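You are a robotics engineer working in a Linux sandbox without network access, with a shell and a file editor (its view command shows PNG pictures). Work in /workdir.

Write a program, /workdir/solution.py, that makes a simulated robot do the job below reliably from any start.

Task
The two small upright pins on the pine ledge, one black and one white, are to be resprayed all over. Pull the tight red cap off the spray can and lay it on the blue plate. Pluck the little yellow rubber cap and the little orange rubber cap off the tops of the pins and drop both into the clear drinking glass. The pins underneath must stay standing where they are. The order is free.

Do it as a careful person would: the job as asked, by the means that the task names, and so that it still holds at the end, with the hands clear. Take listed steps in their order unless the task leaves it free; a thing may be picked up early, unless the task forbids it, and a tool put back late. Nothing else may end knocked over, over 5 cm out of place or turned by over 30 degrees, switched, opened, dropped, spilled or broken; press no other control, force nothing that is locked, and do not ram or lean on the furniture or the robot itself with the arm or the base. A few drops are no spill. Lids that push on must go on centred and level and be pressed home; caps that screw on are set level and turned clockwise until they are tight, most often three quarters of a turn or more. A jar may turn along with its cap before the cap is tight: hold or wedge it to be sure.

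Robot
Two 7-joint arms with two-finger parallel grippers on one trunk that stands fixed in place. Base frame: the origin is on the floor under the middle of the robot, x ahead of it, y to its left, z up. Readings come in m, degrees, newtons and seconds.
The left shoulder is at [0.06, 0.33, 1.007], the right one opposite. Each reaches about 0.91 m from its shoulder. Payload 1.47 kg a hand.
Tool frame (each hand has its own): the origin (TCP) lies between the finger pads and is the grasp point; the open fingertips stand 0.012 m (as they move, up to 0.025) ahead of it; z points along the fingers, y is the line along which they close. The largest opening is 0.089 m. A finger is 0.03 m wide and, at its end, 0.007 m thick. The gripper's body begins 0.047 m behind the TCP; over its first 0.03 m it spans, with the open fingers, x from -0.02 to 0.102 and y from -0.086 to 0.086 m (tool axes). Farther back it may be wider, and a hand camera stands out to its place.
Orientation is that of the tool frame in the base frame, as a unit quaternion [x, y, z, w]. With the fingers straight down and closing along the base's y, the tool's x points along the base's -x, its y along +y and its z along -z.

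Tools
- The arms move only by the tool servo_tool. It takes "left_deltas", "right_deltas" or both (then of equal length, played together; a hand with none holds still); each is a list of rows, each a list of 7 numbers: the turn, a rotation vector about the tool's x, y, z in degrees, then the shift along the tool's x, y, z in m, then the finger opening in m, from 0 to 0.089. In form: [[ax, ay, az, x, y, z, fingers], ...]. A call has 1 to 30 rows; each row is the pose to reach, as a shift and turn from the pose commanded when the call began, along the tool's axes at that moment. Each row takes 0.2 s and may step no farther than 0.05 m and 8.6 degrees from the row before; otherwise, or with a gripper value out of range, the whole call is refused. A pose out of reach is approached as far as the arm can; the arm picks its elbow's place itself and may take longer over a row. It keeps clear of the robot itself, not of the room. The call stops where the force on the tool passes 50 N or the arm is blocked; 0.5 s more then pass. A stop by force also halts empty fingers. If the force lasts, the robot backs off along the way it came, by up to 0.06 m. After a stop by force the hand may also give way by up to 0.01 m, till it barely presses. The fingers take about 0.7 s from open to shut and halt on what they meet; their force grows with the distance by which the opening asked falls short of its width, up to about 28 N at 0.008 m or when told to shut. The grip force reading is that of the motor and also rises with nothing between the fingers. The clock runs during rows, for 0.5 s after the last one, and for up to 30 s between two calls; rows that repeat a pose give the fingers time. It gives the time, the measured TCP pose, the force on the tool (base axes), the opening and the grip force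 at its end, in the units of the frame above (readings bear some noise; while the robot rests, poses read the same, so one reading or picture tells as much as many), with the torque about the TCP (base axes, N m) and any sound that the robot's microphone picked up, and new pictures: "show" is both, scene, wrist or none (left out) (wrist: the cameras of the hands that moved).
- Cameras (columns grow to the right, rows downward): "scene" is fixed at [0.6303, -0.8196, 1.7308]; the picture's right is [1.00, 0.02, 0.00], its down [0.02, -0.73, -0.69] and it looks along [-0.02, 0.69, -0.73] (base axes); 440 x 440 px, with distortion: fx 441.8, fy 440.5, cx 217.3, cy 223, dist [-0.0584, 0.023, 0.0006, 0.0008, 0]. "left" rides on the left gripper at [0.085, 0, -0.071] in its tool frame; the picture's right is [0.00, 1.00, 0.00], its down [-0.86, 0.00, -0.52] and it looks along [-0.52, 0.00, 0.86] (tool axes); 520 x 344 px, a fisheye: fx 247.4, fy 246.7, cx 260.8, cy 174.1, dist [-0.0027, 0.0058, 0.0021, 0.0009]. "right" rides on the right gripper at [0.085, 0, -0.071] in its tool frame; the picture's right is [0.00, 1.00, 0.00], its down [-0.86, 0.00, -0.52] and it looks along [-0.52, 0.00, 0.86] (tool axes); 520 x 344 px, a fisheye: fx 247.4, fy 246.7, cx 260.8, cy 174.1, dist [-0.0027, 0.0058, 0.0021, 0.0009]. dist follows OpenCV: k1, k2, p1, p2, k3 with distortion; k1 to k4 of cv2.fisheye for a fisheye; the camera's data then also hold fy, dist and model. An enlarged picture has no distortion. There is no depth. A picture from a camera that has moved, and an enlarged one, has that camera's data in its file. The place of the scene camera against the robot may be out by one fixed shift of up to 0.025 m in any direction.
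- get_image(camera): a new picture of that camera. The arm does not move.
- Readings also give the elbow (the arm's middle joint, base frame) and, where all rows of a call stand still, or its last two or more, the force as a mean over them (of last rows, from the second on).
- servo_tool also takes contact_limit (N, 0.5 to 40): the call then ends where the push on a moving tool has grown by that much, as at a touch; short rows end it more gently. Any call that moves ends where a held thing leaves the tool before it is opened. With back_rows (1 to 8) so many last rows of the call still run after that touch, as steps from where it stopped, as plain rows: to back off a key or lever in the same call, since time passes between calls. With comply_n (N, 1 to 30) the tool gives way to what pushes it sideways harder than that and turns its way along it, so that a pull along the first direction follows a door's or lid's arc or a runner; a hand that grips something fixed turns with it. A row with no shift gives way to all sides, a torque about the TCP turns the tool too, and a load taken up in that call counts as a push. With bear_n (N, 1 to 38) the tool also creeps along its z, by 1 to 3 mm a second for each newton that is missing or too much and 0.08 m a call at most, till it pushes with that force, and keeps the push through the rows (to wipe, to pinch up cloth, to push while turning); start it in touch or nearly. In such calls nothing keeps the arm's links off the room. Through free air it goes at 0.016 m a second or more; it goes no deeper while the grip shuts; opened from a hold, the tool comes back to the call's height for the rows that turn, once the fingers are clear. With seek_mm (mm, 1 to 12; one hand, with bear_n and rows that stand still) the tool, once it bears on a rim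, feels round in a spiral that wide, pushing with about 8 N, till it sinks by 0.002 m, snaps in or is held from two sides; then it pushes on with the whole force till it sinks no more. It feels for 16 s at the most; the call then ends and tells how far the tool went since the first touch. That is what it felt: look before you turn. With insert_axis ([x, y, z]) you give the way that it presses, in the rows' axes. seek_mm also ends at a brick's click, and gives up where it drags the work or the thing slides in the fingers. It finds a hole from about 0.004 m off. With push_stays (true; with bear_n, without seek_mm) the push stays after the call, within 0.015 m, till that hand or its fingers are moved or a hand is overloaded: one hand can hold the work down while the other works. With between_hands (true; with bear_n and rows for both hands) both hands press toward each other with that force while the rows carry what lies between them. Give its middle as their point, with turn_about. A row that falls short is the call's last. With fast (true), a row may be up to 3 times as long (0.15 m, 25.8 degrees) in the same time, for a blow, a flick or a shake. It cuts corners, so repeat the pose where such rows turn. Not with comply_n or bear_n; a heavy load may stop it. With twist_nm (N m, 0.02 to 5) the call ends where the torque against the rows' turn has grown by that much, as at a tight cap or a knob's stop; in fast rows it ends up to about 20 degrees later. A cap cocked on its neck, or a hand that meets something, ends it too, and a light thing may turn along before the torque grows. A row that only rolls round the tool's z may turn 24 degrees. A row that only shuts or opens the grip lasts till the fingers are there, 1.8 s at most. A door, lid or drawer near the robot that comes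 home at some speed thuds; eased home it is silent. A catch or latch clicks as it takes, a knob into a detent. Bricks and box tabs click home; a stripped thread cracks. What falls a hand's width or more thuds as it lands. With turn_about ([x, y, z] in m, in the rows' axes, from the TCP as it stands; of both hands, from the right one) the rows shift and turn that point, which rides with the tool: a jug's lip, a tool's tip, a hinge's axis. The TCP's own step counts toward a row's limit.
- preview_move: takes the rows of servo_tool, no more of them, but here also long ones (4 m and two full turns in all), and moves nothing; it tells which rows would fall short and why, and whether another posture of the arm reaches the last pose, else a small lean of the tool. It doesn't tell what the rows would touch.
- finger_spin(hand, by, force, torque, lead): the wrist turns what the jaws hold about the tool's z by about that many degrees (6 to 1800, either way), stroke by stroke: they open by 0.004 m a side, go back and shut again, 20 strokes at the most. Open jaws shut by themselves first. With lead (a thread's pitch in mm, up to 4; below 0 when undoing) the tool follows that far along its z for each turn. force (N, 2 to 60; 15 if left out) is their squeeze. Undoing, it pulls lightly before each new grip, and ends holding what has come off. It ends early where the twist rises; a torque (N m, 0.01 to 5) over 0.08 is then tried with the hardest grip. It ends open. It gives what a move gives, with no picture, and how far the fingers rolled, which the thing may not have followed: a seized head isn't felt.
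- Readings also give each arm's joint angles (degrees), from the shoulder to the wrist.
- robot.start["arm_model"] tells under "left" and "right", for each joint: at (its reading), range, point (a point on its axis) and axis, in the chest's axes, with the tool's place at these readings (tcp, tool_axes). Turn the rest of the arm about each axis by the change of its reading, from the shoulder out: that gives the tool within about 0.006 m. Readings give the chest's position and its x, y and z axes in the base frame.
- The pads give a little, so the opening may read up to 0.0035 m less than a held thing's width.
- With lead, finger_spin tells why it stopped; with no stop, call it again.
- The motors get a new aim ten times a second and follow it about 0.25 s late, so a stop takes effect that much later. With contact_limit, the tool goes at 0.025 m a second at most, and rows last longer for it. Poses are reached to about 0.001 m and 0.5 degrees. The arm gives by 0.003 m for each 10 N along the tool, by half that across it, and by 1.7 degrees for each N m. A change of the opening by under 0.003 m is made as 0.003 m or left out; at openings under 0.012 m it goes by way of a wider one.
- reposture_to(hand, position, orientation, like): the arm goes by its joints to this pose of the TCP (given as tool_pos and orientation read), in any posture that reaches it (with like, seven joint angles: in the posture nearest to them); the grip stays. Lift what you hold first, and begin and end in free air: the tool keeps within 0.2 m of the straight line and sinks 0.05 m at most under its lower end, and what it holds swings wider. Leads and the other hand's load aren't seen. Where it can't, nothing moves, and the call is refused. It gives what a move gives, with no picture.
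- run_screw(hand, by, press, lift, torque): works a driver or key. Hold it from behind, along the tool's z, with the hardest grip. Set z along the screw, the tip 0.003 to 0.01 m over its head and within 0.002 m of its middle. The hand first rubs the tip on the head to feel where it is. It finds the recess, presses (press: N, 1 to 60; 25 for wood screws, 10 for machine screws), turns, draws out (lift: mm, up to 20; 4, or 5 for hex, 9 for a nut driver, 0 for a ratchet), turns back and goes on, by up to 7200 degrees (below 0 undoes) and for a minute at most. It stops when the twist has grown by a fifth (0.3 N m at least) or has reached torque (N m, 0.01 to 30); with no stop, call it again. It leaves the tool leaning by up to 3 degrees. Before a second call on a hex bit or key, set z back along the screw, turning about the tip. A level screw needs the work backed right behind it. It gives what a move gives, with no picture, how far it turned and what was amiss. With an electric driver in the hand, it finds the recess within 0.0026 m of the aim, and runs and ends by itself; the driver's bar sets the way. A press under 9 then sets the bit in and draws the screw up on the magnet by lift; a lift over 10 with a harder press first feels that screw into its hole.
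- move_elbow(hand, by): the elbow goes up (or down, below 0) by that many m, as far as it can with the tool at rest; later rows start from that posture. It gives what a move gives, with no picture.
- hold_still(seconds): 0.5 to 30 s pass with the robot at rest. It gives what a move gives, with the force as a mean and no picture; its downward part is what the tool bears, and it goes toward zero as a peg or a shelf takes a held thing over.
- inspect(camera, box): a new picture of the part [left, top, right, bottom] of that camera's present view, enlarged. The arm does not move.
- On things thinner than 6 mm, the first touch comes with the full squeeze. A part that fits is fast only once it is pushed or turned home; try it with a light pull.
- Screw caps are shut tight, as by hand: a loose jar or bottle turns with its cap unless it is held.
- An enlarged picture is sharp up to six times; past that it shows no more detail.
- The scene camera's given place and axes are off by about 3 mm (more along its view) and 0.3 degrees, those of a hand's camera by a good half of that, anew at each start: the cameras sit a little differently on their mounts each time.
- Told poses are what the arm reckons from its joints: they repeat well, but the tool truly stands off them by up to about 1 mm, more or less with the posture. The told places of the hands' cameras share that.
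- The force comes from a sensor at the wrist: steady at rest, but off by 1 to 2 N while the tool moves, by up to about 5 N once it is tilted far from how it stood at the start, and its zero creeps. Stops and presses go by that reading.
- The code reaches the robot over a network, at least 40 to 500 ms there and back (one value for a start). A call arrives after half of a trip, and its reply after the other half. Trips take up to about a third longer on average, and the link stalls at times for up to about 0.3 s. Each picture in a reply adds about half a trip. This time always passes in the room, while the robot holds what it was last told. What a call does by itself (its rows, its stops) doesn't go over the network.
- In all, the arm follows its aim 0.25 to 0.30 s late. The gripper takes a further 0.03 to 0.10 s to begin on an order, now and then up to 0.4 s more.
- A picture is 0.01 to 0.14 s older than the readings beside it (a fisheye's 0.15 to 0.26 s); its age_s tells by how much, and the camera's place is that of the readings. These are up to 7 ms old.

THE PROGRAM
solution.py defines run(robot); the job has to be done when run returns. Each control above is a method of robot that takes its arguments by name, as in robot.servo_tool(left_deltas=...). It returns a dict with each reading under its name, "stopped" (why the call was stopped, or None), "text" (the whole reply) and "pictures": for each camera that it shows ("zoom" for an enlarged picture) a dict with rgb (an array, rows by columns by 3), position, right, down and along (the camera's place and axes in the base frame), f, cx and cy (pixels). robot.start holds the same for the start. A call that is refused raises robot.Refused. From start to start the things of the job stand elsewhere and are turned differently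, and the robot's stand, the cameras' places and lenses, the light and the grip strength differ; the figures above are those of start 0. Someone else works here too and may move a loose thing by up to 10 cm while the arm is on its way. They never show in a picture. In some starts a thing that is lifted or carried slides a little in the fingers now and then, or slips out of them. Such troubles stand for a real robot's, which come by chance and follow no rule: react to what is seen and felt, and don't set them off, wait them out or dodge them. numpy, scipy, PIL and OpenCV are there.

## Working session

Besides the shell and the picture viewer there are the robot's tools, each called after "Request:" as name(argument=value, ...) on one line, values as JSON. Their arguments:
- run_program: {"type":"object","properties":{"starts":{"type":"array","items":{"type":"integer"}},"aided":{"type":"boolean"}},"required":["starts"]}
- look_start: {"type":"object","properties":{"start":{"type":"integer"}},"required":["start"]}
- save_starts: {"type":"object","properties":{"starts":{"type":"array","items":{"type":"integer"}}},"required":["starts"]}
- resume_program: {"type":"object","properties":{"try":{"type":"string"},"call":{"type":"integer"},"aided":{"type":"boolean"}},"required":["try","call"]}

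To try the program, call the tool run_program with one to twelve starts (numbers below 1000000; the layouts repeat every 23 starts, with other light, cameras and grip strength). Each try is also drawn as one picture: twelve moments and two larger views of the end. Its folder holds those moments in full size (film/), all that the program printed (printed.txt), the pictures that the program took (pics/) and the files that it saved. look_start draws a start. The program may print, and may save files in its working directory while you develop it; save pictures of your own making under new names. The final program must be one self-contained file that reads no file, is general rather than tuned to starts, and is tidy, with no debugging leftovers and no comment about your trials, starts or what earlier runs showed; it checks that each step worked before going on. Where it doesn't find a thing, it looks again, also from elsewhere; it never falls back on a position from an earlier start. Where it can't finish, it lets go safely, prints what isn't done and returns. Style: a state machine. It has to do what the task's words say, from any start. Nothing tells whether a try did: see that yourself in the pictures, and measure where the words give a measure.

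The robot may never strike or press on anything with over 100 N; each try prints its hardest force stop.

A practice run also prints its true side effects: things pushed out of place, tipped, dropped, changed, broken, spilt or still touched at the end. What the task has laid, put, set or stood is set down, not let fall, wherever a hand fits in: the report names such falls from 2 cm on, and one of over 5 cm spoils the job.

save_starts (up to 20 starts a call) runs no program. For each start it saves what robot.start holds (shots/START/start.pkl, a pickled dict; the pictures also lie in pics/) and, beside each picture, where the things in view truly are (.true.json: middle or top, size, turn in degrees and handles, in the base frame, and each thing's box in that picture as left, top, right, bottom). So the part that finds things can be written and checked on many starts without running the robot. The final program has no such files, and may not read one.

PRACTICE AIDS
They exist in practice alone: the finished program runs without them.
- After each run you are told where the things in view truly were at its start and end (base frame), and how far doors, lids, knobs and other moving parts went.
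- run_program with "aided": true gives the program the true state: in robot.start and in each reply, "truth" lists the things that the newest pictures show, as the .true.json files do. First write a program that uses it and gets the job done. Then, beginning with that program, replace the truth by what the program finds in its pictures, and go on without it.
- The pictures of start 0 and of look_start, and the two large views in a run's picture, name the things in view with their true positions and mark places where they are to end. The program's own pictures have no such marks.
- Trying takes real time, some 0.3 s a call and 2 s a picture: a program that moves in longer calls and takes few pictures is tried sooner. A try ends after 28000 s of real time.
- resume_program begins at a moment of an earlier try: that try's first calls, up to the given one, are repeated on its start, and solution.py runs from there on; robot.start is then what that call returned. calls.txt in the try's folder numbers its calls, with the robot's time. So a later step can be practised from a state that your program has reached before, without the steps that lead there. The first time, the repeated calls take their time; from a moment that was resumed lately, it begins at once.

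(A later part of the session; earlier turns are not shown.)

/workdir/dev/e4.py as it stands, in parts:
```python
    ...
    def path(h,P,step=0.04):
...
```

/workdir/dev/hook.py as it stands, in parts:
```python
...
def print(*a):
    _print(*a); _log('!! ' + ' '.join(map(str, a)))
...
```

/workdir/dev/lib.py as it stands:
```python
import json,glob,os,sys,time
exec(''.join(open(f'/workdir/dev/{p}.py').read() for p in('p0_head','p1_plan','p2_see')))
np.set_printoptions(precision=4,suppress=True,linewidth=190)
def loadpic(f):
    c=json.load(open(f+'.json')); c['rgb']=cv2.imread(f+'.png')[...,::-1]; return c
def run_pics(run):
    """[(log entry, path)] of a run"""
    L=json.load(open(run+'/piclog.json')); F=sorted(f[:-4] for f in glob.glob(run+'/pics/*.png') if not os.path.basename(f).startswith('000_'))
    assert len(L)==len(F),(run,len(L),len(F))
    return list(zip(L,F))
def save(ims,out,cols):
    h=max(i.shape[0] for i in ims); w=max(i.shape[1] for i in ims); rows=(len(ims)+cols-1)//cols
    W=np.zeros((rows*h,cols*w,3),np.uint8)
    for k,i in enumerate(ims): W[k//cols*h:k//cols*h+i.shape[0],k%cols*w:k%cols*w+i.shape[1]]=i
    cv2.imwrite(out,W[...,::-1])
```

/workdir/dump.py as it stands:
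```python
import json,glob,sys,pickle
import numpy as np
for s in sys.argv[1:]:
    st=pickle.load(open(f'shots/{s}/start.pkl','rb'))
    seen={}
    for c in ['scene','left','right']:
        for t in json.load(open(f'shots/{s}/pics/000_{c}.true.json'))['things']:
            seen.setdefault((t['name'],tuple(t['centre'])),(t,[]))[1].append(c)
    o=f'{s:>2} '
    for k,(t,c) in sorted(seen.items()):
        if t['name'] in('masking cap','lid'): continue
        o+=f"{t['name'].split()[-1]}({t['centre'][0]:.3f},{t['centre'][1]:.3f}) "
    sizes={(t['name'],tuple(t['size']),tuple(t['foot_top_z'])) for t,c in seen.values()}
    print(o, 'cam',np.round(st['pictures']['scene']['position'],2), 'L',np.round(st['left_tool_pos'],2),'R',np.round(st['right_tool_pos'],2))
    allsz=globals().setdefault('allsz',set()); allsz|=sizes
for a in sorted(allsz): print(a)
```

```bash
cd /workdir; cat dev/p3_job.py
```

```text
# ----------------------------------------------------------------- hands

def rows_to(poses, position, axes):
    """The turns and shifts that lead to the poses from a tool at that position with those axes."""
    turns = Rotation.from_matrix(axes.T @ axes_of(poses)).as_rotvec(degrees=True)
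    return np.c_[turns, (poses[:, :3] - position) @ axes]


class Hand:
    """One arm with its gripper."""

    def __init__(self, robot, name, readings):
        self.robot, self.name, self.readings = robot, name, readings
        self.opening = OPEN          # as asked
        self.holds = None            # the name of the held thing
        self.width = 0.0             # the gap that it gave when it was gripped
        self.load = []               # its solids, in the tool frame
        self.way_out = None          # where to back off to from a grasp

    def reading(self, what):
        return np.array(self.readings[f"{self.name}_{what}"], float)

    @property
    def gap(self):
        return float(self.reading("finger_gap"))

    @property
    def axes(self):
        return Rotation.from_quat(self.reading("orientation")).as_matrix()

    @property
    def pose(self):
        _, y, z = self.axes.T
        heading = np.arctan2(y[0], -y[1])
        pitch = np.arctan2(-z[2], z[0] * np.cos(heading) + z[1] * np.sin(heading))
        return np.array([*self.reading("tool_pos"), np.degrees(heading), np.degrees(pitch)])

    def solids(self):
        return [part.in_room(self.pose) for part in hand_solids(self.gap) + self.load]

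    def send(self, rows, **options):
        rows = [[*map(float, row), self.opening] for row in rows]
        reply = self.robot.servo_tool(**{f"{self.name}_deltas": rows}, **options)
        self.readings.update(reply)
        if self.holds and self.gap < self.width - 0.004:
            lost, self.holds, self.load = self.holds, None, []
            raise Slip(lost)
        return reply["stopped"]

    def follow(self, path, step, **options):
        """Go through the poses, pausing at each; tells why it stopped early, if it did."""
        poses = np.vstack([np.vstack([along([a, b], step, 6.0)[1:], b]) for a, b in zip(path[:-1], path[1:])])
        position, axes = self.reading("tool_pos"), self.axes
        for first in range(0, len(poses), 29):
            part = poses[first:first + 29]
            stopped = self.send(rows_to(part, position, axes), **options)
            if stopped:
                return stopped
            position, axes = part[-1, :3], axes_of(part[-1])
        return None

    def go(self, path, step=0.025, **options):
        """Go through the poses and make sure of arriving."""
        goal = path[-1]
        stopped = self.follow(path, step, **options)
        if not stopped and 0.002 < np.linalg.norm(self.pose[:3] - goal[:3]) < 0.010:
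            stopped = self.follow([self.pose, goal], step, **options)
        if stopped or np.linalg.norm(self.pose[:3] - goal[:3]) > 0.004:
            raise Setback(f"the {self.name} hand did not arrive ({stopped or 'it fell short'})")

    def reaches(self, path):
        poses = along(path, 0.03, 10.0)
        poses = poses[np.linspace(1, len(poses) - 1, min(len(poses) - 1, 30)).round().astype(int)]
        rows = [[*row, self.opening] for row in rows_to(poses, self.reading("tool_pos"), self.axes).tolist()]
        return "short" not in self.robot.preview_move(**{f"{self.name}_deltas": rows})["text"]

    @property
    def elbow_out(self):
        """Whether the elbow stands outward with the shoulder joints turned the way that reaches farthest."""
        first, second, third = self.reading("joint angles")[:3]
        return first < 0 < second and third > 0

    def turn_elbow_out(self):
        """Bring the arm into that posture, by way of a pose with the upper arm upright."""
        side = SIDE[self.name]
        start, upright = self.pose, np.array([0.45, 0.27 * side, 1.27, -10 * side, 90])
        if start[4] > 80:
            start[3] += 360 * round((self.unrolled_heading() - start[3]) / 360)
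        self.go([start, upright], 0.04)
        self.readings.update(self.robot.reposture_to(
            hand=self.name, position=upright[:3].tolist(), like=[-70, 9, 85, 68, -8, 115, 5],
            orientation=Rotation.from_matrix(axes_of(upright)).as_quat().tolist()))
        self.lower_elbow(1.24)

    def unrolled_heading(self):
        """About which heading a hand that points down has, counted so as to unwind its last joint."""
        model = self.robot.start["arm_model"][self.name]
        return self.reading("joint angles")[6] * np.sign(model["axis"][6][2])

    def lower_elbow(self, height):
        by = height - self.reading("elbow")[2]
        if self.elbow_out and by < -0.02:
            self.readings.update(self.robot.move_elbow(hand=self.name, by=float(by)))

    def go_to(self, pose, step=0.012, **options):
        self.go([self.pose, pose], step, **options)

    def rise_by(self, height, step):
        """Move up from the commanded pose, which under a load is not the measured one."""
        shifts = np.linspace(0, height, int(np.ceil(abs(height) / step)) + 1)[1:]
        return self.send([[0, 0, 0, *(shift * self.axes[2])] for shift in [*shifts, height]])

    def set_fingers(self, opening):
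        if opening != self.opening:
            self.opening = opening
            self.send([np.zeros(6)] * 2)

    def grip(self, thing, solids, opening, gaps):
        """Shut on a thing, which must show by a gap between the two given ones."""
        self.set_fingers(opening)
        if not gaps[0] < self.gap < gaps[1]:
            gap = self.gap
            self.set_fingers(OPEN if gaps[1] > CAP_OPEN else CAP_OPEN)
            raise Setback(f"the fingers shut to {gap * 1000:.0f} mm instead of on the {thing}")
        self.holds, self.width = thing, self.gap
        self.load = [solid.in_tool(self.pose) for solid in solids]

    def release(self):
        opening = OPEN if self.width > CAP_OPEN else CAP_OPEN
        self.holds, self.load = None, []
        self.set_fingers(opening)

    def set_down(self, depth):
        """Lower the held thing until it stands, at most by depth, and let go of it."""
        start = self.pose
        if not self.follow([start, start - depth * UP], 0.003, contact_limit=3):
            raise Setback(f"the {self.holds} met nothing to stand on")
        self.way_out = backed(self.pose + 0.002 * UP, STAND_OFF)
        self.release()

    def back_off(self):
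        if self.way_out is not None and not self.holds:
            way_out, self.way_out = self.way_out, None
            self.go_to(way_out)


# --------------------------------------------------------------- the job

COLOURS = ("orange", "yellow")
MOST_SETBACKS = 5                # for each part of the job
MOST_STEPS = 80

# Poses to look from, their x counted from the ledge's front. The first is where the hand rests.
LOOKOUTS = {"right": [[-0.14, -0.22, 1.23, 8, 34], [-0.04, -0.02, 1.23, 12, 44], [-0.06, -0.42, 1.21, 25, 38]],
            "left": [[-0.14, 0.24, 1.23, -22, 34], [-0.04, 0.36, 1.23, -20, 42], [-0.04, 0.10, 1.23, -25, 44]]}
FIRST_FRONTS = (0.60, 0.52, 0.68)    # fronts to look from until the ledge's own is seen


class Job:
    """The state machine. Each state is a method that returns the next state."""

    def __init__(self, robot):
        self.robot = robot
        readings = dict(robot.start)
        self.hands = {name: Hand(robot, name, readings) for name in ("right", "left")}
        self.room = Room()
        self.task = "ledge"              # the part of the job in hand
        self.hand = None                 # the hand that does it
        self.setbacks = collections.Counter()
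        self.can_home = None             # where the can stood when it was first gripped
        self.can_turn = 0.0              # how far it has been turned since
        self.can_target = None

    def run(self):
        state = self.wake
        for _ in range(MOST_STEPS):
            try:
                state = state()
            except (Setback, self.robot.Refused) as setback:
                print(f"{self.task}: {setback}")
                self.setbacks[self.task] += 1
                state = self.recover
            if state is None or self.setbacks.total() > 3 * MOST_SETBACKS:
                break
        self.finish()

    # ---- helpers

    def open_task(self, task):
        return self.setbacks[task] < MOST_SETBACKS

    def lookout(self, hand, number=0):
        return np.array(LOOKOUTS[hand.name][number], float) + [self.room.front, 0, 0, 0, 0]

    def obstacles(self, hand, *without):
        other = self.hands["left" if hand.name == "right" else "right"]
        return self.room.solids(*without) + other.solids()

    def travel(self, hand, goal):
        hand.back_off()
        if np.abs((hand.pose - goal) / [1, 1, 1, 500, 500]).max() > 0.004:
            path = [hand.pose, goal]
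            if self.room.back is not None:
                path = route(hand.name, *path, hand.gap, self.obstacles(hand, hand.holds), hand.load, self.room.hazard)
                if not hand.reaches(path):
                    raise Setback(f"the {hand.name} arm would fall short")
            hand.go(path, 0.015 if hand.holds else 0.025)

    def look(self, hand, *wanted):
        """Bring the room up to date from the hand's camera; gives the names of the things seen."""
        held = {other.holds for other in self.hands.values()}
        things = [thing for thing in ("can", "plate", "glass") if thing not in held and thing not in wanted]
        return observe(self.room, Sight(self.robot, hand.name), [*things, *wanted])

    def close_in(self, hand, thing, opening, plan, spared):
        """Bring the open fingers to the planned grasp, looking on the way in case something is moved."""
        for _ in range(3):
            place, grasp = self.room.place_of(thing), plan()
            hand.back_off()
            hand.set_fingers(opening)
            self.travel(hand, backed(grasp, STAND_OFF))
            hand.way_out = hand.pose
            for distance in (0.4 * STAND_OFF, 0):
                if thing not in self.look(hand, thing):
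                    raise Setback(f"the {thing} is not to be seen")
                shift = self.room.place_of(thing) - place
                aim = grasp + [*shift, 0, 0, 0]
                free = clearance(approach(aim), hand_solids(opening), self.obstacles(hand, *spared)).min()
                if np.linalg.norm(shift) > 0.015 or free < 0.001:
                    break
                hand.go_to(backed(aim, distance), contact_limit=6)
            else:
                return
        raise Setback(f"the {thing} does not stay in one place")

    def bring_over(self, hand, thing, plan):
        """Carry the load to the pose planned over a thing, and see that the thing is still there."""
        for _ in range(4):
            place = self.room.place_of(thing)
            self.travel(hand, plan())
            if thing not in self.look(hand, thing):
                raise Setback(f"the {thing} is not to be seen")
            if np.linalg.norm(self.room.place_of(thing) - place) < 0.006:
                return
        raise Setback(f"the {thing} does not stay in one place")

    def cap_grasp(self, hand, colour):
        cap = colour + " cap"
        spared = (cap, colour + " pin") if self.room.on_pin(colour) else (cap,)
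        return plan_cap_grasp(hand.name, self.room.caps[colour], self.room.solids(*spared), self.room.on_pin(colour))

    def hand_for_cap(self, colour):
        """A hand that reaches both the cap and the glass."""
        for hand in self.hands.values():
            with contextlib.suppress(Setback):
                self.cap_grasp(hand, colour)
                plan_drop(hand.name, self.room.glass, CAP_HELD_AT, self.room.solids(colour + " cap"))
                return hand
        return None

    def can_move(self, hand, target):
        top = LID_TOP if self.room.capped else CAN_TOP
        return plan_can_move(hand.name, self.room.can, target, -self.can_turn, self.room.solids("can"), top)

    def plan_carry(self, targets):
        """Take the first of the targets to which a hand can carry the can."""
        for target in targets:
            for hand in reversed(self.hands.values()):
                with contextlib.suppress(Setback):
                    pick, put = self.can_move(hand, target)
                    load = [solid.in_tool(pick) for solid in can_solids(self.room.can, self.room.capped)]
                    route(hand.name, pick + CAN_LIFT * UP, put + CAN_LIFT * UP, 2 * CAN_RADIUS,
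                          self.room.solids("can"), load, self.room.hazard)
                    self.hand, self.can_target = hand, target
                    return self.carry_can
        raise Setback("no way to move the can")

    def work_spots(self, colours):
        """Places at which the can may be uncapped and leaves room to deal with these caps."""
        room, here = self.room, self.room.can
        for spot in room.work_spots()[:24]:
            room.can = spot
            fit = all(self.hand_for_cap(colour) for colour in colours)
            room.can = here
            if fit and (not room.capped or plan_uncapping(spot, room.solids("can"), 0.009)):
                yield spot

    # ---- states

    def wake(self):
        """Turn both hands from hanging down to looking ahead, cameras on top."""
        for hand in self.hands.values():
            hand.turn_elbow_out()
            hand.go_to(np.array(LOOKOUTS[hand.name][0], float) + [FIRST_FRONTS[0], 0, 0, 0, 0], 0.04)
        return self.measure_ledge

    def measure_ledge(self):
        room = self.room
        for front in FIRST_FRONTS:
            room.front = front
            for hand in self.hands.values():
                self.travel(hand, self.lookout(hand))
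            views = [Sight(self.robot, name) for name in self.hands]
            edges = find_ledge(views)
            if edges:
                room.front, room.back, room.end = edges
                room.tubs = find_tubs(views, room.front, room.back)
                return self.survey
        raise Setback("the ledge is not to be seen")

    def survey(self):
        """Look for everything from the hands' resting places, and from elsewhere for what is missing."""
        self.task = "survey"
        room = self.room
        held = {hand.holds for hand in self.hands.values()}
        missing = [thing for thing in ("can", "plate", "glass", "lid", "orange cap", "yellow cap")
                   if thing not in held and not (thing == "lid" and room.capped)]
        for hand in self.hands.values():
            self.travel(hand, self.lookout(hand))
            hand.lower_elbow(1.17)
        for number in range(len(LOOKOUTS["right"])):
            for hand in self.hands.values():
                if missing:
                    self.travel(hand, self.lookout(hand, number))
                    seen = observe(room, Sight(self.robot, hand.name), missing)
                    missing = [thing for thing in missing if thing not in seen]
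                    self.travel(hand, self.lookout(hand))
        room.forget(missing)
        return self.choose

    def choose(self):
        room = self.room
        for self.hand in self.hands.values():
            if self.hand.holds:
                self.task = self.hand.holds
                return self.lay_lid if self.hand.holds == "lid" else self.drop_cap
        caps = [colour for colour in COLOURS
                if colour in room.caps and room.glass is not None and self.open_task(colour + " cap")]
        for colour in caps:
            self.task, self.hand = colour + " cap", self.hand_for_cap(colour)
            if self.hand:
                return self.pluck_cap
        if caps and room.can is not None and self.open_task("making room"):
            self.task = "making room"
            return self.plan_carry(self.work_spots(caps))
        if room.plate is not None and self.open_task("lid"):
            self.task = "lid"
            if room.capped and room.can is not None:
                if plan_uncapping(room.can, room.solids("can")):
                    return self.hold_can
                return self.plan_carry(self.work_spots([]))
            if room.lid is not None and not room.lid_on_plate():
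                return self.pick_up_lid
        if room.can is not None and self.can_astray() > 0.015 and self.open_task("can"):
            self.task = "can"
            return self.plan_carry(room.spots_near(self.can_home))
        return None

    def can_astray(self):
        return 0.0 if self.can_home is None else np.linalg.norm(self.room.can - self.can_home)

    def pluck_cap(self):
        room, hand, cap = self.room, self.hand, self.task
        colour = cap.split()[0]
        self.close_in(hand, cap, CAP_OPEN, lambda: self.cap_grasp(hand, colour), (cap, colour + " pin"))
        hand.grip(cap, [Solid(room.caps[colour], [0, 0, 0], pad=0.015)], 0.015, (0.0165, 0.030))
        del room.caps[colour]
        hand.way_out = None
        hand.go_to(hand.pose + 0.03 * UP, 0.005)
        return self.drop_cap

    def drop_cap(self):
        room, hand = self.room, self.hand
        self.bring_over(hand, "glass", lambda: plan_drop(hand.name, room.glass, hand.load[0].centre, room.solids()))
        hand.release()
        hand.go_to(hand.pose + 0.02 * UP)
        return self.survey

    def grip_can(self, hand, plan):
        room = self.room
        self.close_in(hand, "can", OPEN, plan, ("can",))
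        hand.grip("can", can_solids(room.can, room.capped), 0.05, (0.060, 0.070))
        if self.can_home is None:
            self.can_home = room.can

    def carry_can(self):
        room, hand = self.room, self.hand
        self.grip_can(hand, lambda: self.can_move(hand, self.can_target)[0])
        pick = hand.pose
        put = plan_can_put(hand.name, pick, room.can, self.can_target, -self.can_turn, room.solids("can"))
        try:
            hand.go_to(pick + CAN_LIFT * UP, 0.003)
            self.travel(hand, put + CAN_LIFT * UP)
        finally:
            self.can_turn += hand.pose[3] - pick[3]
            room.can = point_at(hand.pose, axes_of(pick).T @ [*(room.can - pick[:2]), 0])[:2]
            hand.way_out = backed(hand.pose, STAND_OFF)
        hand.set_down(CAN_LIFT + 0.02)
        return self.survey

    def hold_can(self):
        def plan():
            poses = plan_uncapping(self.room.can, self.room.solids("can"))
            if not poses:
                raise Setback("no way to get both hands to the can")
            return poses[0]

        self.grip_can(self.hands["left"], plan)
        return self.pull_lid

    def pull_lid(self):
        room, left, right = self.room, self.hands["left"], self.hands["right"]
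        self.close_in(right, "lid", OPEN, lambda: plan_pull(room.can, room.solids("can"), left.pose), ("can",))
        right.grip("lid", [post(room.can, CAN_RADIUS, CAN_SHOULDER, LID_TOP)], 0.05, (0.058, 0.070))
        start, slack = right.pose, right.reading("contact_force")
        stopped = right.rise_by(LID_LIFT, 0.003)
        for _ in range(6):
            if stopped or np.linalg.norm(right.reading("contact_force") - slack) < 3:
                break
            stopped = right.rise_by(0.01, 0.003)
        if right.pose[2] - start[2] < LID_LIFT - 0.005 or np.linalg.norm(right.reading("contact_force") - slack) > 3:
            right.follow([right.pose, start], 0.004, contact_limit=30)
            right.release()
            raise Setback("the red cap does not come off")
        room.capped, right.way_out, self.hand = False, None, right
        return self.lay_lid

    def lay_lid(self):
        room, hand = self.room, self.hand
        self.bring_over(hand, "plate", lambda: plan_lay(hand.name, room.plate, hand.load[0], hand.pose[4],
                                                        self.obstacles(hand, "plate")))
        lid = hand.load[0]
        hand.set_down(LID_HOVER + 0.015)
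        room.lid = lid.in_room(hand.pose)
        return self.recover

    def pick_up_lid(self):
        room = self.room
        hand = self.hand = self.hands["right"]
        self.close_in(hand, "lid", OPEN, lambda: plan_lid_grasp(hand.name, room.lid, room.solids("lid")), ("lid",))
        hand.grip("lid", [room.lid], 0.04, (0.044, 0.070))
        room.lid, hand.way_out = None, None
        hand.go_to(hand.pose + LID_HOVER * UP, 0.005)
        return self.lay_lid

    def recover(self):
        """Stand the can down if it is held, get the hands clear and look afresh."""
        if self.room.back is None:
            return self.measure_ledge if self.open_task("ledge") else None
        for hand in self.hands.values():
            hand.back_off()
        for hand in self.hands.values():
            if hand.holds == "can":
                hand.set_down(0.06)
            elif hand.holds and not self.open_task(hand.holds):
                self.put_aside(hand)
        return self.survey

    def put_aside(self, hand):
        """Set the held thing down at a free place on the ledge."""
        for spot in self.room.work_spots()[:10]:
            with contextlib.suppress(Setback):
                self.travel(hand, plan_lay(hand.name, spot, hand.load[0], hand.pose[4], self.obstacles(hand)))
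                break
        hand.set_down(hand.pose[2] - LEDGE)

    def finish(self):
        """Leave the hands empty and clear, and say what is not done."""
        room = self.room
        for hand in self.hands.values():
            with contextlib.suppress(Setback, self.robot.Refused):
                if hand.holds == "can":
                    hand.set_down(0.06)
                elif hand.holds:
                    self.put_aside(hand)
                if room.back is not None:
                    self.travel(hand, self.lookout(hand))
        undone = [f"the {colour} cap is not seen in the glass" for colour in COLOURS if colour not in room.in_glass]
        if not room.lid_on_plate():
            undone.append("the red cap is not seen on the plate")
        if room.can is None or self.can_astray() > 0.045:
            undone.append("the can is not seen standing in its place")
        print("Not done: " + "; ".join(undone) + "." if undone else "Done.")


def run(robot):
    Job(robot).run()
```

```bash
cd /workdir; cat dev/lg.sh dev/mont.py dev/kin.py; python3 - <<'E'
import sys; sys.path.insert(0,'dev')
exec(open('dev/lib.py').read())
P=run_pics('runs/009_start101')
for e,f in P: print(e['n'],e['kind'],e['state'],np.round(e['position'],3),os.path.basename(f))
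print(json.dumps(P[0][0]['truth'])[:3000])
ims=[loadpic(f)['rgb'] for e,f in P if e['kind']!='zoom'][:16]
save(ims,'pics/m1.png',4)
E
```

```text
#!/bin/bash
# lg.sh run [grep pattern context]
sed 's/ gf=[^ ]*//; s/ op=\[[^]]*\]//; s/ oF=\[[^]]*\]//; s/ stop=None//' /workdir/runs/$1/log.txt | cut -c1-${W:-260}
import sys
from PIL import Image
def mont(files,out,cols=3,scale=1):
    ims=[Image.open(f).convert('RGB') for f in files]
    ims=[i.resize((int(i.width*scale),int(i.height*scale)),Image.LANCZOS) for i in ims]
    w=max(i.width for i in ims);h=max(i.height for i in ims)
    W=Image.new('RGB',(w*cols,h*((len(ims)+cols-1)//cols)))
    for k,i in enumerate(ims): W.paste(i,(k%cols*w,k//cols*h))
    W.save(out)
if __name__=='__main__': mont(sys.argv[4:],sys.argv[1],int(sys.argv[2]),float(sys.argv[3]))
import numpy as np
from scipy.spatial.transform import Rotation as Rot

def rot(axis, ang):
    x,y,z=axis; c,s=np.cos(ang),np.sin(ang); C=1-c
    return np.array([[c+x*x*C,x*y*C-z*s,x*z*C+y*s],[y*x*C+z*s,c+y*y*C,y*z*C-x*s],[z*x*C-y*s,z*y*C+x*s,c+z*z*C]])

class Arm:
    def __init__(self,start,hand):
        m=start['arm_model'][hand]
        C=np.array(start['chest axes']).T; c=np.array(start['chest position'])
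        self.at=np.radians(m['at']); self.lo,self.hi=np.radians(m['range']).T
        self.pt=np.array(m['point'])@C.T+c
        ax=np.array(m['axis'])@C.T; self.ax=ax/np.linalg.norm(ax,axis=1)[:,None]
        self.tcp=C@np.array(m['tcp'])+c
        self.R=Rot.from_matrix(C@np.array(m['tool_axes']).T).as_matrix()
    def fk(self,q):
        R=np.eye(3); t=np.zeros(3); P=[];A=[]
        for i in range(7):
            P.append(R@self.pt[i]+t); A.append(R@self.ax[i])
            Ri=rot(self.ax[i],q[i]-self.at[i])
            t=t+R@(self.pt[i]-Ri@self.pt[i]); R=R@Ri
        return R@self.tcp+t,R@self.R,np.array(P),np.array(A)
    def ik(self,p,R,q0,n=200):
        q=np.array(q0,float)
        for _ in range(n):
            t,Rt,P,A=self.fk(q)
            e=np.r_[p-t,0.25*Rot.from_matrix(R@Rt.T).as_rotvec()]
            if np.linalg.norm(e)<1e-4: break
            J=np.vstack([np.cross(A,t-P).T,0.25*A.T])
            dq=J.T@np.linalg.solve(J@J.T+1e-4*np.eye(6),e)
            dq*=min(1,0.2/np.abs(dq).max())
            q=np.clip(q+dq,self.lo,self.hi)
        return q,np.linalg.norm(e)

def tool(az,pitch,roll=0):
    """z heads to azimuth az, pitched down; roll 0: camera on top."""
    a,p=np.radians([az,pitch])
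    z=np.array([np.cos(a)*np.cos(p),np.sin(a)*np.cos(p),-np.sin(p)])
    y=np.array([np.sin(a),-np.cos(a),0]); x=np.cross(y,z)
    return np.c_[x,y,z]@rot([0,0,1],np.radians(roll))
5 right measure_ledge [ 0.449 -0.221  1.34 ] 007_right
6 left measure_ledge [0.45  0.244 1.339] 008_left
9 right measure_ledge [ 0.37  -0.221  1.34 ] 012_right
10 left measure_ledge [0.371 0.245 1.34 ] 013_left
13 right measure_ledge [ 0.529 -0.221  1.34 ] 017_right
14 left measure_ledge [0.53  0.243 1.34 ] 018_left
17 right survey [ 0.355 -0.221  1.341] 022_right
18 zoom survey [ 0.355 -0.221  1.341] 023_zoom
19 zoom survey [ 0.355 -0.221  1.341] 024_zoom
22 right pluck_cap [ 0.503 -0.087  1.097] 028_right
24 right pluck_cap [ 0.539 -0.068  1.063] 031_right
29 right drop_cap [0.742 0.091 1.109] 038_right
33 right survey [ 0.355 -0.222  1.34 ] 043_right
34 zoom survey [ 0.355 -0.222  1.34 ] 044_zoom
35 zoom survey [ 0.355 -0.222  1.34 ] 045_zoom
37 right pluck_cap [ 0.508 -0.014  1.098] 048_right
39 right pluck_cap [0.541 0.008 1.063] 050_right
46 right survey [ 0.355 -0.222  1.339] 060_right
47 zoom survey [ 0.355 -0.222  1.339] 061_zoom
52 right survey [ 0.355 -0.22   1.341] 068_right
53 zoom survey [ 0.355 -0.22   1.341] 069_zoom
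58 right survey [ 0.356 -0.223  1.34 ] 076_right
59 zoom survey [ 0.356 -0.223  1.34 ] 077_zoom
63 right drop_cap [0.743 0.09  1.109] 083_right
69 right survey [ 0.354 -0.22   1.34 ] 090_right
70 zoom survey [ 0.354 -0.22   1.34 ] 091_zoom
72 left hold_can [0.48  0.108 1.056] 093_left
74 left hold_can [0.531 0.106 1.045] 096_left
79 right pull_lid [0.577 0.064 1.238] 101_right
81 right pull_lid [0.61  0.089 1.201] 104_right
86 right lay_lid [ 0.746 -0.108  1.061] 110_right
95 right survey [ 0.354 -0.222  1.34 ] 120_right
96 zoom survey [ 0.354 -0.222  1.34 ] 121_zoom
97 left survey [0.355 0.243 1.339] 122_left
99 right survey [ 0.474 -0.018  1.339] 124_right
[{"name": "spray can", "centre": [0.628, 0.103, 0.974], "size": [0.066, 0.066, 0.179], "yaw": -68.0, "tilt": 0, "foot_top_z": [0.885, 1.064]}, {"name": "side plate", "centre": [0.743, -0.109, 0.895], "size": [0.2, 0.197, 0.02], "yaw": 13.0, "tilt": 0, "foot_top_z": [0.885, 0.905]}, {"name": "masking cap", "centre": [0.57, 0.028, 0.925], "size": [0.024, 0.023, 0.02], "yaw": -180.0, "tilt": 0, "foot_top_z": [0.915, 0.935]}, {"name": "tumbler", "centre": [0.77, 0.137, 0.931], "size": [0.08, 0.078, 0.092], "yaw": -160.0, "tilt": 0, "foot_top_z": [0.885, 0.977]}, {"name": "masking cap", "centre": [0.57, -0.052, 0.925], "size": [0.024, 0.023, 0.02], "yaw": -180.0, "tilt": 0, "foot_top_z": [0.915, 0.935]}, {"name": "plunger pin", "centre": [0.57, 0.028, 0.9], "size": [0.022, 0.022, 0.03], "yaw": -180.0, "tilt": 0, "foot_top_z": [0.885, 0.915]}, {"name": "plunger pin", "centre": [0.57, -0.052, 0.9], "size": [0.022, 0.022, 0.03], "yaw": -180.0, "tilt": 0, "foot_top_z": [0.885, 0.915]}, {"name": "lid", "centre": [0.628, 0.103, 1.058], "size": [0.066, 0.066, 0.051], "yaw": -68.0, "tilt": 0, "foot_top_z": [1.032, 1.084]}, {"name":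 "fixings tub", "centre": [0.595, 0.283, 0.935], "size": [0.116, 0.124, 0.1], "yaw": -90.0, "tilt": 0, "foot_top_z": [0.885, 0.985]}, {"name": "fixings tub", "centre": [0.598, 0.408, 0.935], "size": [0.116, 0.124, 0.1], "yaw": -90.0, "tilt": 0, "foot_top_z": [0.885, 0.985]}, {"name": "fixings tub", "centre": [0.597, 0.533, 0.935], "size": [0.116, 0.124, 0.1], "yaw": -91.0, "tilt": 0, "foot_top_z": [0.885, 0.985]}]
```

View /workdir/pics/m1.png

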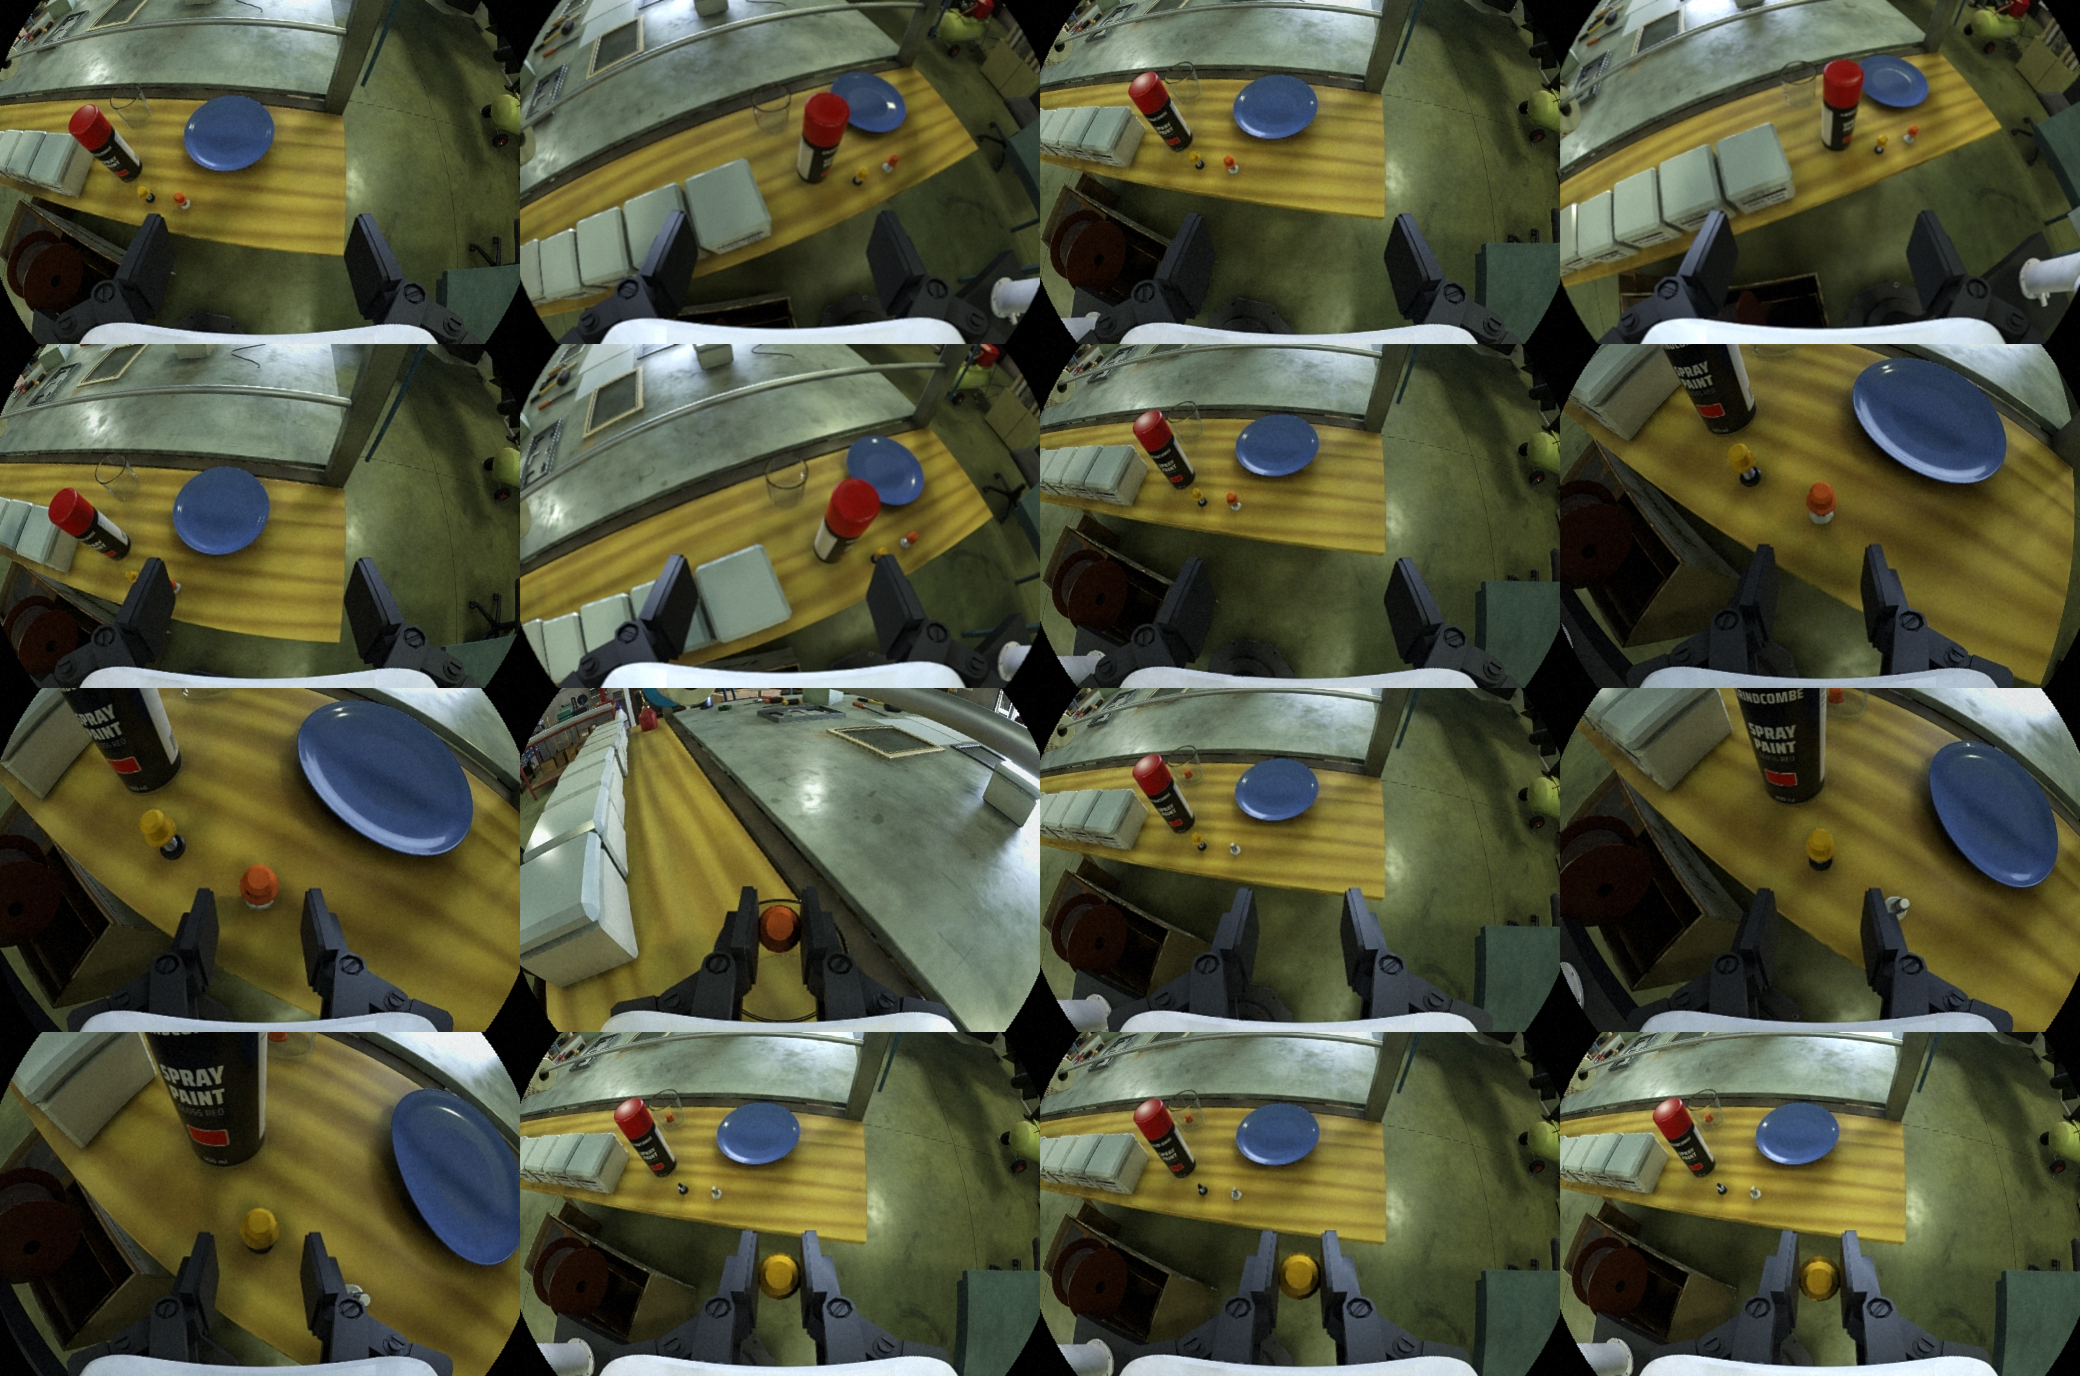

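```bash
cd /workdir; for r in 011_start107 011_start108 011_start110; do echo "#### $r"; W=200 dev/lg.sh $r | sed 's/ F=\[[^]]*\]//; s/ gap=[^ ]*//' | head -24; done; python3 dump.py $(seq 0 22) | head -60
```

```text
#### 011_start107
== wake task=ledge t=0 #0
  #1 t=6.5 right n=29 p=[ 0.45   -0.2703  1.27  ] q=[33.0, -2.5, -23.1, 67.3, -0.9, 115.0, -0.3]
  #2 t=7.5 right n=1 p=[ 0.45   -0.2703  1.2699] q=[33.0, -2.5, -23.1, 67.3, -1.0, 115.0, -0.4]
  #3 t=10.2 reposture_to right q=[-50.5, -4.5, 54.3, 67.5, 3.9, 114.9, -4.6] elbow=[0.098, -0.3091, 1.301]
  #4 t=13.2 right n=11 p=[ 0.4602 -0.2204  1.23  ] q=[-36.9, -60.4, 32.1, 135.6, 53.5, 48.4, -30.5]
  #5 t=19.8 left n=29 p=[0.4505 0.2706 1.2702] q=[9.8, -2.3, -1.2, 67.3, 0.1, 114.8, -1.2]
  #6 t=20.8 left n=1 p=[0.4503 0.2703 1.2699] q=[9.8, -2.4, -1.1, 67.4, 0.0, 114.8, -1.3]
  #7 t=23.2 reposture_to left q=[-63.6, -6.3, 64.4, 67.3, 6.5, 115.3, -6.6] elbow=[0.0981, 0.2999, 1.301]
  #8 t=26.2 left n=11 p=[0.4597 0.2399 1.2296] q=[-39.0, -55.7, 25.3, 134.5, 62.1, 58.6, -52.4]
== measure_ledge task=ledge t=26 #8
== survey task=ledge t=26 #10
== choose task=survey t=26 #13
== pluck_cap task=orange cap t=26 #13
  #14 t=29.8 right n=2 p=[ 0.4604 -0.2202  1.2301] q=[-36.9, -60.3, 32.1, 135.5, 53.4, 48.5, -30.5]
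  #16 t=33.5 right n=13 p=[ 0.5944 -0.2398  0.9856] q=[-40.0, -3.4, 60.9, 132.7, 89.9, -6.8, -80.3]
  #18 t=37.0 right n=6 p=[ 0.6351 -0.2317  0.9523] q=[28.1, 10.8, -11.2, 115.4, 134.1, -6.1, -127.8]
  #20 t=39.8 right n=5 p=[ 0.6623 -0.2274  0.928 ] q=[29.2, 17.8, -13.5, 110.6, 134.5, -3.4, -127.2]
   at orange cap: right [ 0.6623 -0.2274  0.928   9.6451 39.8995]
  #21 t=41.9 right n=2 p=[ 0.6622 -0.2275  0.928 ] q=[29.2, 17.8, -13.5, 110.6, 134.6, -3.4, -127.2]
  #22 t=44.4 right n=8 p=[ 0.6624 -0.2275  0.9588] q=[12.4, 14.6, 6.7, 110.6, 121.1, -9.5, -116.8]
== drop_cap task=orange cap t=44 #22
  #24 t=49.9 right n=18 p=[ 0.8633 -0.1937  1.0109] q=[28.0, 44.7, -22.2, 74.9, 52.0, 8.4, -37.6]
  #26 t=51.9 right n=2 p=[ 0.8641 -0.194   1.011 ] q=[27.9, 44.9, -22.3, 74.6, 51.9, 8.5, -37.5]
     TEXT heard: thud
#### 011_start108
== wake task=ledge t=0 #0
  #1 t=6.5 right n=29 p=[ 0.4508 -0.2698  1.2702] q=[41.7, -2.3, -31.4, 66.8, -1.2, 115.2, 0.1]
  #2 t=7.6 right n=1 p=[ 0.4506 -0.2697  1.2702] q=[41.8, -2.4, -31.4, 66.9, -1.2, 115.2, -0.1]
  #3 t=10.8 reposture_to right q=[-63.5, -6.2, 64.5, 67.3, 6.3, 115.2, -6.5] elbow=[0.098, -0.3011, 1.3011]
  #4 t=13.8 right n=11 p=[ 0.459  -0.2201  1.2302] q=[-42.9, -63.8, 33.4, 134.8, 58.7, 53.4, -33.7]
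  #5 t=20.5 left n=29 p=[0.4498 0.2706 1.27  ] q=[13.4, -2.3, -4.6, 67.2, 0.0, 115.1, -0.9]
  #6 t=21.6 left n=1 p=[0.4497 0.2702 1.2698] q=[13.4, -2.3, -4.5, 67.3, -0.1, 115.1, -1.0]
  #7 t=24.1 reposture_to left q=[-57.1, -4.6, 60.3, 67.0, 4.5, 115.3, -4.9] elbow=[0.0999, 0.3072, 1.301]
  #8 t=27.1 left n=11 p=[0.4597 0.2403 1.2301] q=[-35.9, -54.7, 24.1, 135.0, 60.7, 56.3, -51.8]
== measure_ledge task=ledge t=27 #8
  #11 t=30.0 right n=5 p=[ 0.3799 -0.2204  1.2301] q=[-36.8, -77.4, 24.5, 141.3, 52.4, 62.8, -29.6]
  #12 t=31.8 left n=5 p=[0.3797 0.2399 1.2294] q=[-32.7, -70.1, 16.4, 141.9, 55.0, 65.7, -46.8]
  #15 t=35.2 right n=8 p=[ 0.5402 -0.2195  1.2302] q=[-51.3, -50.1, 43.9, 125.2, 61.3, 45.0, -36.0]
  #16 t=37.7 left n=8 p=[0.5402 0.24   1.2302] q=[-40.9, -39.1, 32.9, 125.1, 62.3, 47.6, -54.0]
== survey task=ledge t=38 #18
  #20 t=40.6 right n=4 p=[ 0.4777 -0.2206  1.2294] q=[-44.3, -60.5, 35.6, 133.1, 59.5, 51.2, -34.5]
  #22 t=42.6 left n=4 p=[0.478  0.2392 1.2299] q=[-37.3, -51.4, 26.4, 132.8, 61.3, 54.4, -51.7]
== choose task=survey t=43 #25
== pluck_cap task=orange cap t=43 #25
  #26 t=45.9 right n=2 p=[ 0.4779 -0.2205  1.2295] q=[-44.3, -60.4, 35.6, 133.0, 59.5, 51.2, -34.5]
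  #28 t=49.7 right n=13 p=[ 0.6458 -0.2086  0.9874] q=[-88.7, -26.0, 101.2, 123.1, 93.2, 14.7, -72.4]
  #30 t=53.4 right n=6 p=[ 0.6852 -0.2011  0.9512] q=[-102.3, -37.2, 111.0, 115.0, 102.8, 20.6, -75.1]
  #32 t=56.4 right n=4 p=[ 0.7129 -0.1956  0.9281] q=[-109.3, -43.4, 115.8, 109.0, 107.2, 22.8, -75.8]
   at orange cap: right [ 0.7129 -0.1956  0.9281 11.5464 39.7761]
#### 011_start110
== wake task=ledge t=0 #0
  #1 t=6.4 right n=29 p=[ 0.4499 -0.2702  1.2698] q=[39.1, -2.9, -28.7, 67.6, -1.2, 114.7, -0.1]
  #2 t=7.4 right n=1 p=[ 0.4497 -0.27    1.2698] q=[39.2, -2.9, -28.7, 67.7, -1.3, 114.7, -0.2]
  #3 t=10.2 reposture_to right q=[-54.2, -5.1, 57.1, 67.7, 4.9, 114.8, -5.4] elbow=[0.097, -0.3061, 1.3008]
  #4 t=13.1 right n=11 p=[ 0.4604 -0.2208  1.23  ] q=[-39.6, -61.6, 32.9, 134.9, 54.8, 50.6, -31.3]
  #5 t=19.6 left n=29 p=[0.4521 0.3046 1.261 ] q=[-6.8, -4.3, 9.6, 71.3, 0.7, 112.8, 10.7]
  #6 t=21.1 left n=4 p=[0.4498 0.2697 1.2709] q=[-3.8, -2.5, 11.9, 67.4, 0.5, 114.8, -1.5]
  #7 t=23.2 reposture_to left q=[-65.9, -7.1, 65.8, 67.4, 7.1, 115.3, -7.1] elbow=[0.0979, 0.297, 1.3]
  #8 t=26.1 left n=11 p=[0.4609 0.2398 1.2298] q=[-40.1, -55.9, 25.6, 134.5, 63.4, 59.3, -53.1]
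== measure_ledge task=ledge t=26 #8
== survey task=ledge t=26 #10
  #12 t=28.1 right n=3 p=[ 0.5098 -0.2195  1.2301] q=[-42.7, -52.1, 38.3, 130.0, 56.8, 43.8, -33.2]
  #14 t=29.6 left n=3 p=[0.5097 0.24   1.2298] q=[-44.0, -47.2, 31.6, 128.8, 65.6, 54.3, -55.2]
== choose task=survey t=30 #17
== pluck_cap task=orange cap t=30 #17
  #18 t=32.0 right n=2 p=[ 0.5095 -0.2195  1.2301] q=[-42.7, -52.2, 38.3, 130.1, 56.8, 43.7, -33.2]
  #20 t=35.7 right n=13 p=[ 0.644  -0.2462  0.986 ] q=[-90.6, -22.8, 101.0, 124.6, 92.7, 12.1, -73.3]
  #22 t=39.0 right n=6 p=[ 0.6848 -0.242   0.9512] q=[-105.6, -34.6, 112.0, 116.3, 103.2, 18.3, -77.3]
  #24 t=41.6 right n=5 p=[ 0.7127 -0.2368  0.9289] q=[-111.8, -41.9, 115.8, 110.4, 107.0, 21.4, -76.7]
   at orange cap: right [ 0.7127 -0.2368  0.9289  7.9014 39.8588]
  #25 t=43.6 right n=2 p=[ 0.7127 -0.2363  0.9288] q=[-111.8, -41.8, 115.8, 110.4, 106.6, 21.5, -76.4]
  #26 t=46.0 right n=8 p=[ 0.7128 -0.2366  0.9588] q=[-110.3, -38.2, 114.2, 110.6, 98.3, 20.5, -70.6]
== drop_cap task=orange cap t=46 #26
  #28 t=51.0 right n=19 p=[ 0.8596 -0.134   1.0096] q=[-126.9, -64.0, 117.2, 70.7, 139.6, 19.9, -89.1]
 0 pin(0.720,-0.206) pin(0.720,-0.126) plate(0.833,-0.372) can(0.865,-0.042) tumbler(0.879,-0.198)  cam [ 0.63 -0.82  1.73] L [0.31 0.1  1.28] R [ 0.34 -0.2   1.26]
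 1 pin(0.720,-0.220) pin(0.720,-0.140) plate(0.771,-0.374) can(0.698,-0.035) tumbler(0.856,-0.057)  cam [ 0.73 -0.9   1.63] L [0.31 0.09 1.27] R [ 0.34 -0.19  1.2 ]
 2 pin(0.720,-0.157) pin(0.720,-0.077) plate(0.897,-0.418) can(0.740,0.049) tumbler(0.873,-0.130)  cam [ 0.42 -0.78  1.85] L [0.29 0.51 1.27] R [ 0.33 -0.21  1.21]
 3 pin(0.720,-0.085) pin(0.720,-0.005) plate(0.838,-0.368) can(0.714,0.126) tumbler(0.863,-0.108)  cam [ 0.32 -0.78  1.75] L [0.27 0.53 1.28] R [ 0.31 -0.09  1.28]
 4 pin(0.720,-0.119) pin(0.720,-0.039) plate(0.799,-0.308) can(0.816,0.103) tumbler(0.920,-0.061)  cam [0.45 0.48 1.69] L [0.35 0.18 1.24] R [ 0.3  -0.1   1.28]
 5 pin(0.720,-0.264) pin(0.720,-0.184) plate(0.829,-0.441) can(0.869,0.019) tumbler(0.800,-0.238)  cam [0.49 0.27 1.8 ] L [0.37 0.11 1.24] R [ 0.31 -0.23  1.2 ]
 6 pin(0.720,-0.246) pin(0.720,-0.166) plate(0.754,-0.423) can(0.722,-0.034) tumbler(0.835,-0.138)  cam [ 0.54 -0.95  1.54] L [0.37 0.12 1.24] R [ 0.4  -0.28  1.24]
 7 pin(0.720,-0.203) pin(0.720,-0.123) plate(0.818,-0.373) can(0.878,0.082) tumbler(0.906,-0.105)  cam [ 0.24 -0.53  1.95] L [0.29 0.52 1.29] R [ 0.34 -0.2   1.22]
 8 pin(0.751,-0.090) pin(0.751,-0.010) plate(0.814,-0.314) can(0.922,0.243) tumbler(0.839,-0.011)  cam [0.87 1.   1.72] L [0.34 0.2  1.26] R [ 0.37 -0.13  1.21]
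 9 tub(0.595,0.283) pin(0.570,-0.052) pin(0.570,0.028) plate(0.743,-0.109) can(0.628,0.103) tumbler(0.770,0.137)  cam [0.56 0.49 1.7 ] L [0.34 0.2  1.25] R [ 0.31 -0.09  1.27]
10 tub(0.745,0.065) tub(0.748,0.190) pin(0.720,-0.270) pin(0.720,-0.190) plate(0.892,-0.423) can(0.743,-0.125) tumbler(0.867,-0.097)  cam [0.35 0.42 1.58] L [0.38 0.1  1.18] R [ 0.33 -0.22  1.2 ]
11 pin(0.720,-0.140) pin(0.720,-0.060) plate(0.818,-0.410) can(0.910,0.174) tumbler(0.832,-0.155)  cam [0.93 0.56 2.1 ] L [0.35 0.17 1.21] R [ 0.36 -0.15  1.24]
12 pin(0.770,-0.154) pin(0.770,-0.074) plate(0.857,-0.382) can(0.887,0.047) tumbler(0.937,-0.162)  cam [ 0.89 -0.7   1.72] L [0.37 0.13 1.2 ] R [ 0.29 -0.14  1.28]
13 pin(0.720,-0.223) pin(0.720,-0.143) plate(0.867,-0.443) can(0.809,-0.073) tumbler(0.796,-0.200)  cam [ 0.79 -0.99  1.59] L [0.31 0.08 1.28] R [ 0.33 -0.21  1.28]
14 pin(0.720,-0.077) pin(0.720,0.003) plate(0.890,-0.368) can(0.755,0.111) tumbler(0.883,0.037)  cam [ 0.3  -0.8   1.63] L [0.36 0.16 1.26] R [ 0.36 -0.16  1.22]
15 tub(0.691,0.484) tub(0.697,0.359) tub(0.697,0.734) tub(0.701,0.609) pin(0.670,-0.226) pin(0.670,-0.146) plate(0.751,-0.382) can(0.901,0.013) tumbler(0.872,-0.193)  cam [0.18 0.72 1.69] L [0.39 0.56 1.17] R [ 0.33 -0.21  1.23]
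16 tub(0.745,0.141) pin(0.720,-0.194) pin(0.720,-0.114) plate(0.813,-0.376) can(0.718,0.021) tumbler(0.827,-0.143)  cam [0.97 0.26 1.74] L [0.37 0.12 1.17] R [ 0.33 -0.2   1.25]
17 tub(0.595,0.363) pin(0.570,0.028) pin(0.570,0.108) plate(0.613,-0.158) can(0.580,0.179) tumbler(0.788,-0.146)  cam [ 0.71 -0.74  1.95] L [0.36 0.16 1.23] R [ 0.31 -0.08  1.25]
18 tub(0.741,0.474) tub(0.742,0.849) tub(0.747,0.724) tub(0.751,0.599) pin(0.720,-0.236) pin(0.720,-0.156) plate(0.775,-0.406) can(0.865,0.071) tumbler(0.868,-0.133)  cam [ 0.78 -0.71  1.81] L [0.47 0.64 1.17] R [ 0.3  -0.12  1.26]
19 pin(0.770,-0.186) pin(0.770,-0.106) plate(0.889,-0.420) can(0.770,-0.006) tumbler(0.880,-0.051)  cam [ 0.46 -0.92  1.69] L [0.3  0.11 1.27] R [ 0.34 -0.2   1.27]
20 pin(0.720,-0.248) pin(0.720,-0.168) plate(0.852,-0.409) can(0.897,0.078) tumbler(0.930,-0.157)  cam [0.31 0.3  1.8 ] L [0.3  0.12 1.26] R [ 0.33 -0.21  1.22]
21 tub(0.741,0.487) tub(0.751,0.612) pin(0.720,-0.223) pin(0.720,-0.143) plate(0.763,-0.431) can(0.854,-0.024) tumbler(0.839,-0.217)  cam [ 0.59 -0.67  1.86] L [0.39 0.55 1.17] R [ 0.31 -0.24  1.2 ]
22 pin(0.670,-0.173) pin(0.670,-0.093) plate(0.756,-0.363) can(0.844,0.149) tumbler(0.889,-0.004)  cam [0.94 0.38 1.75] L [0.35 0.17 1.26] R [ 0.37 -0.14  1.23]
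('fixings tub', (0.116, 0.124, 0.1), (0.885, 0.985))
('lid', (0.066, 0.066, 0.051), (1.032, 1.084))
('masking cap', (0.024, 0.023, 0.02), (0.915, 0.935))
('plunger pin', (0.022, 0.022, 0.03), (0.885, 0.915))
('side plate', (0.2, 0.197, 0.02), (0.885, 0.905))
('spray can', (0.066, 0.066, 0.179), (0.885, 1.064))
('tumbler', (0.08, 0.078, 0.092), (0.885, 0.977))
```

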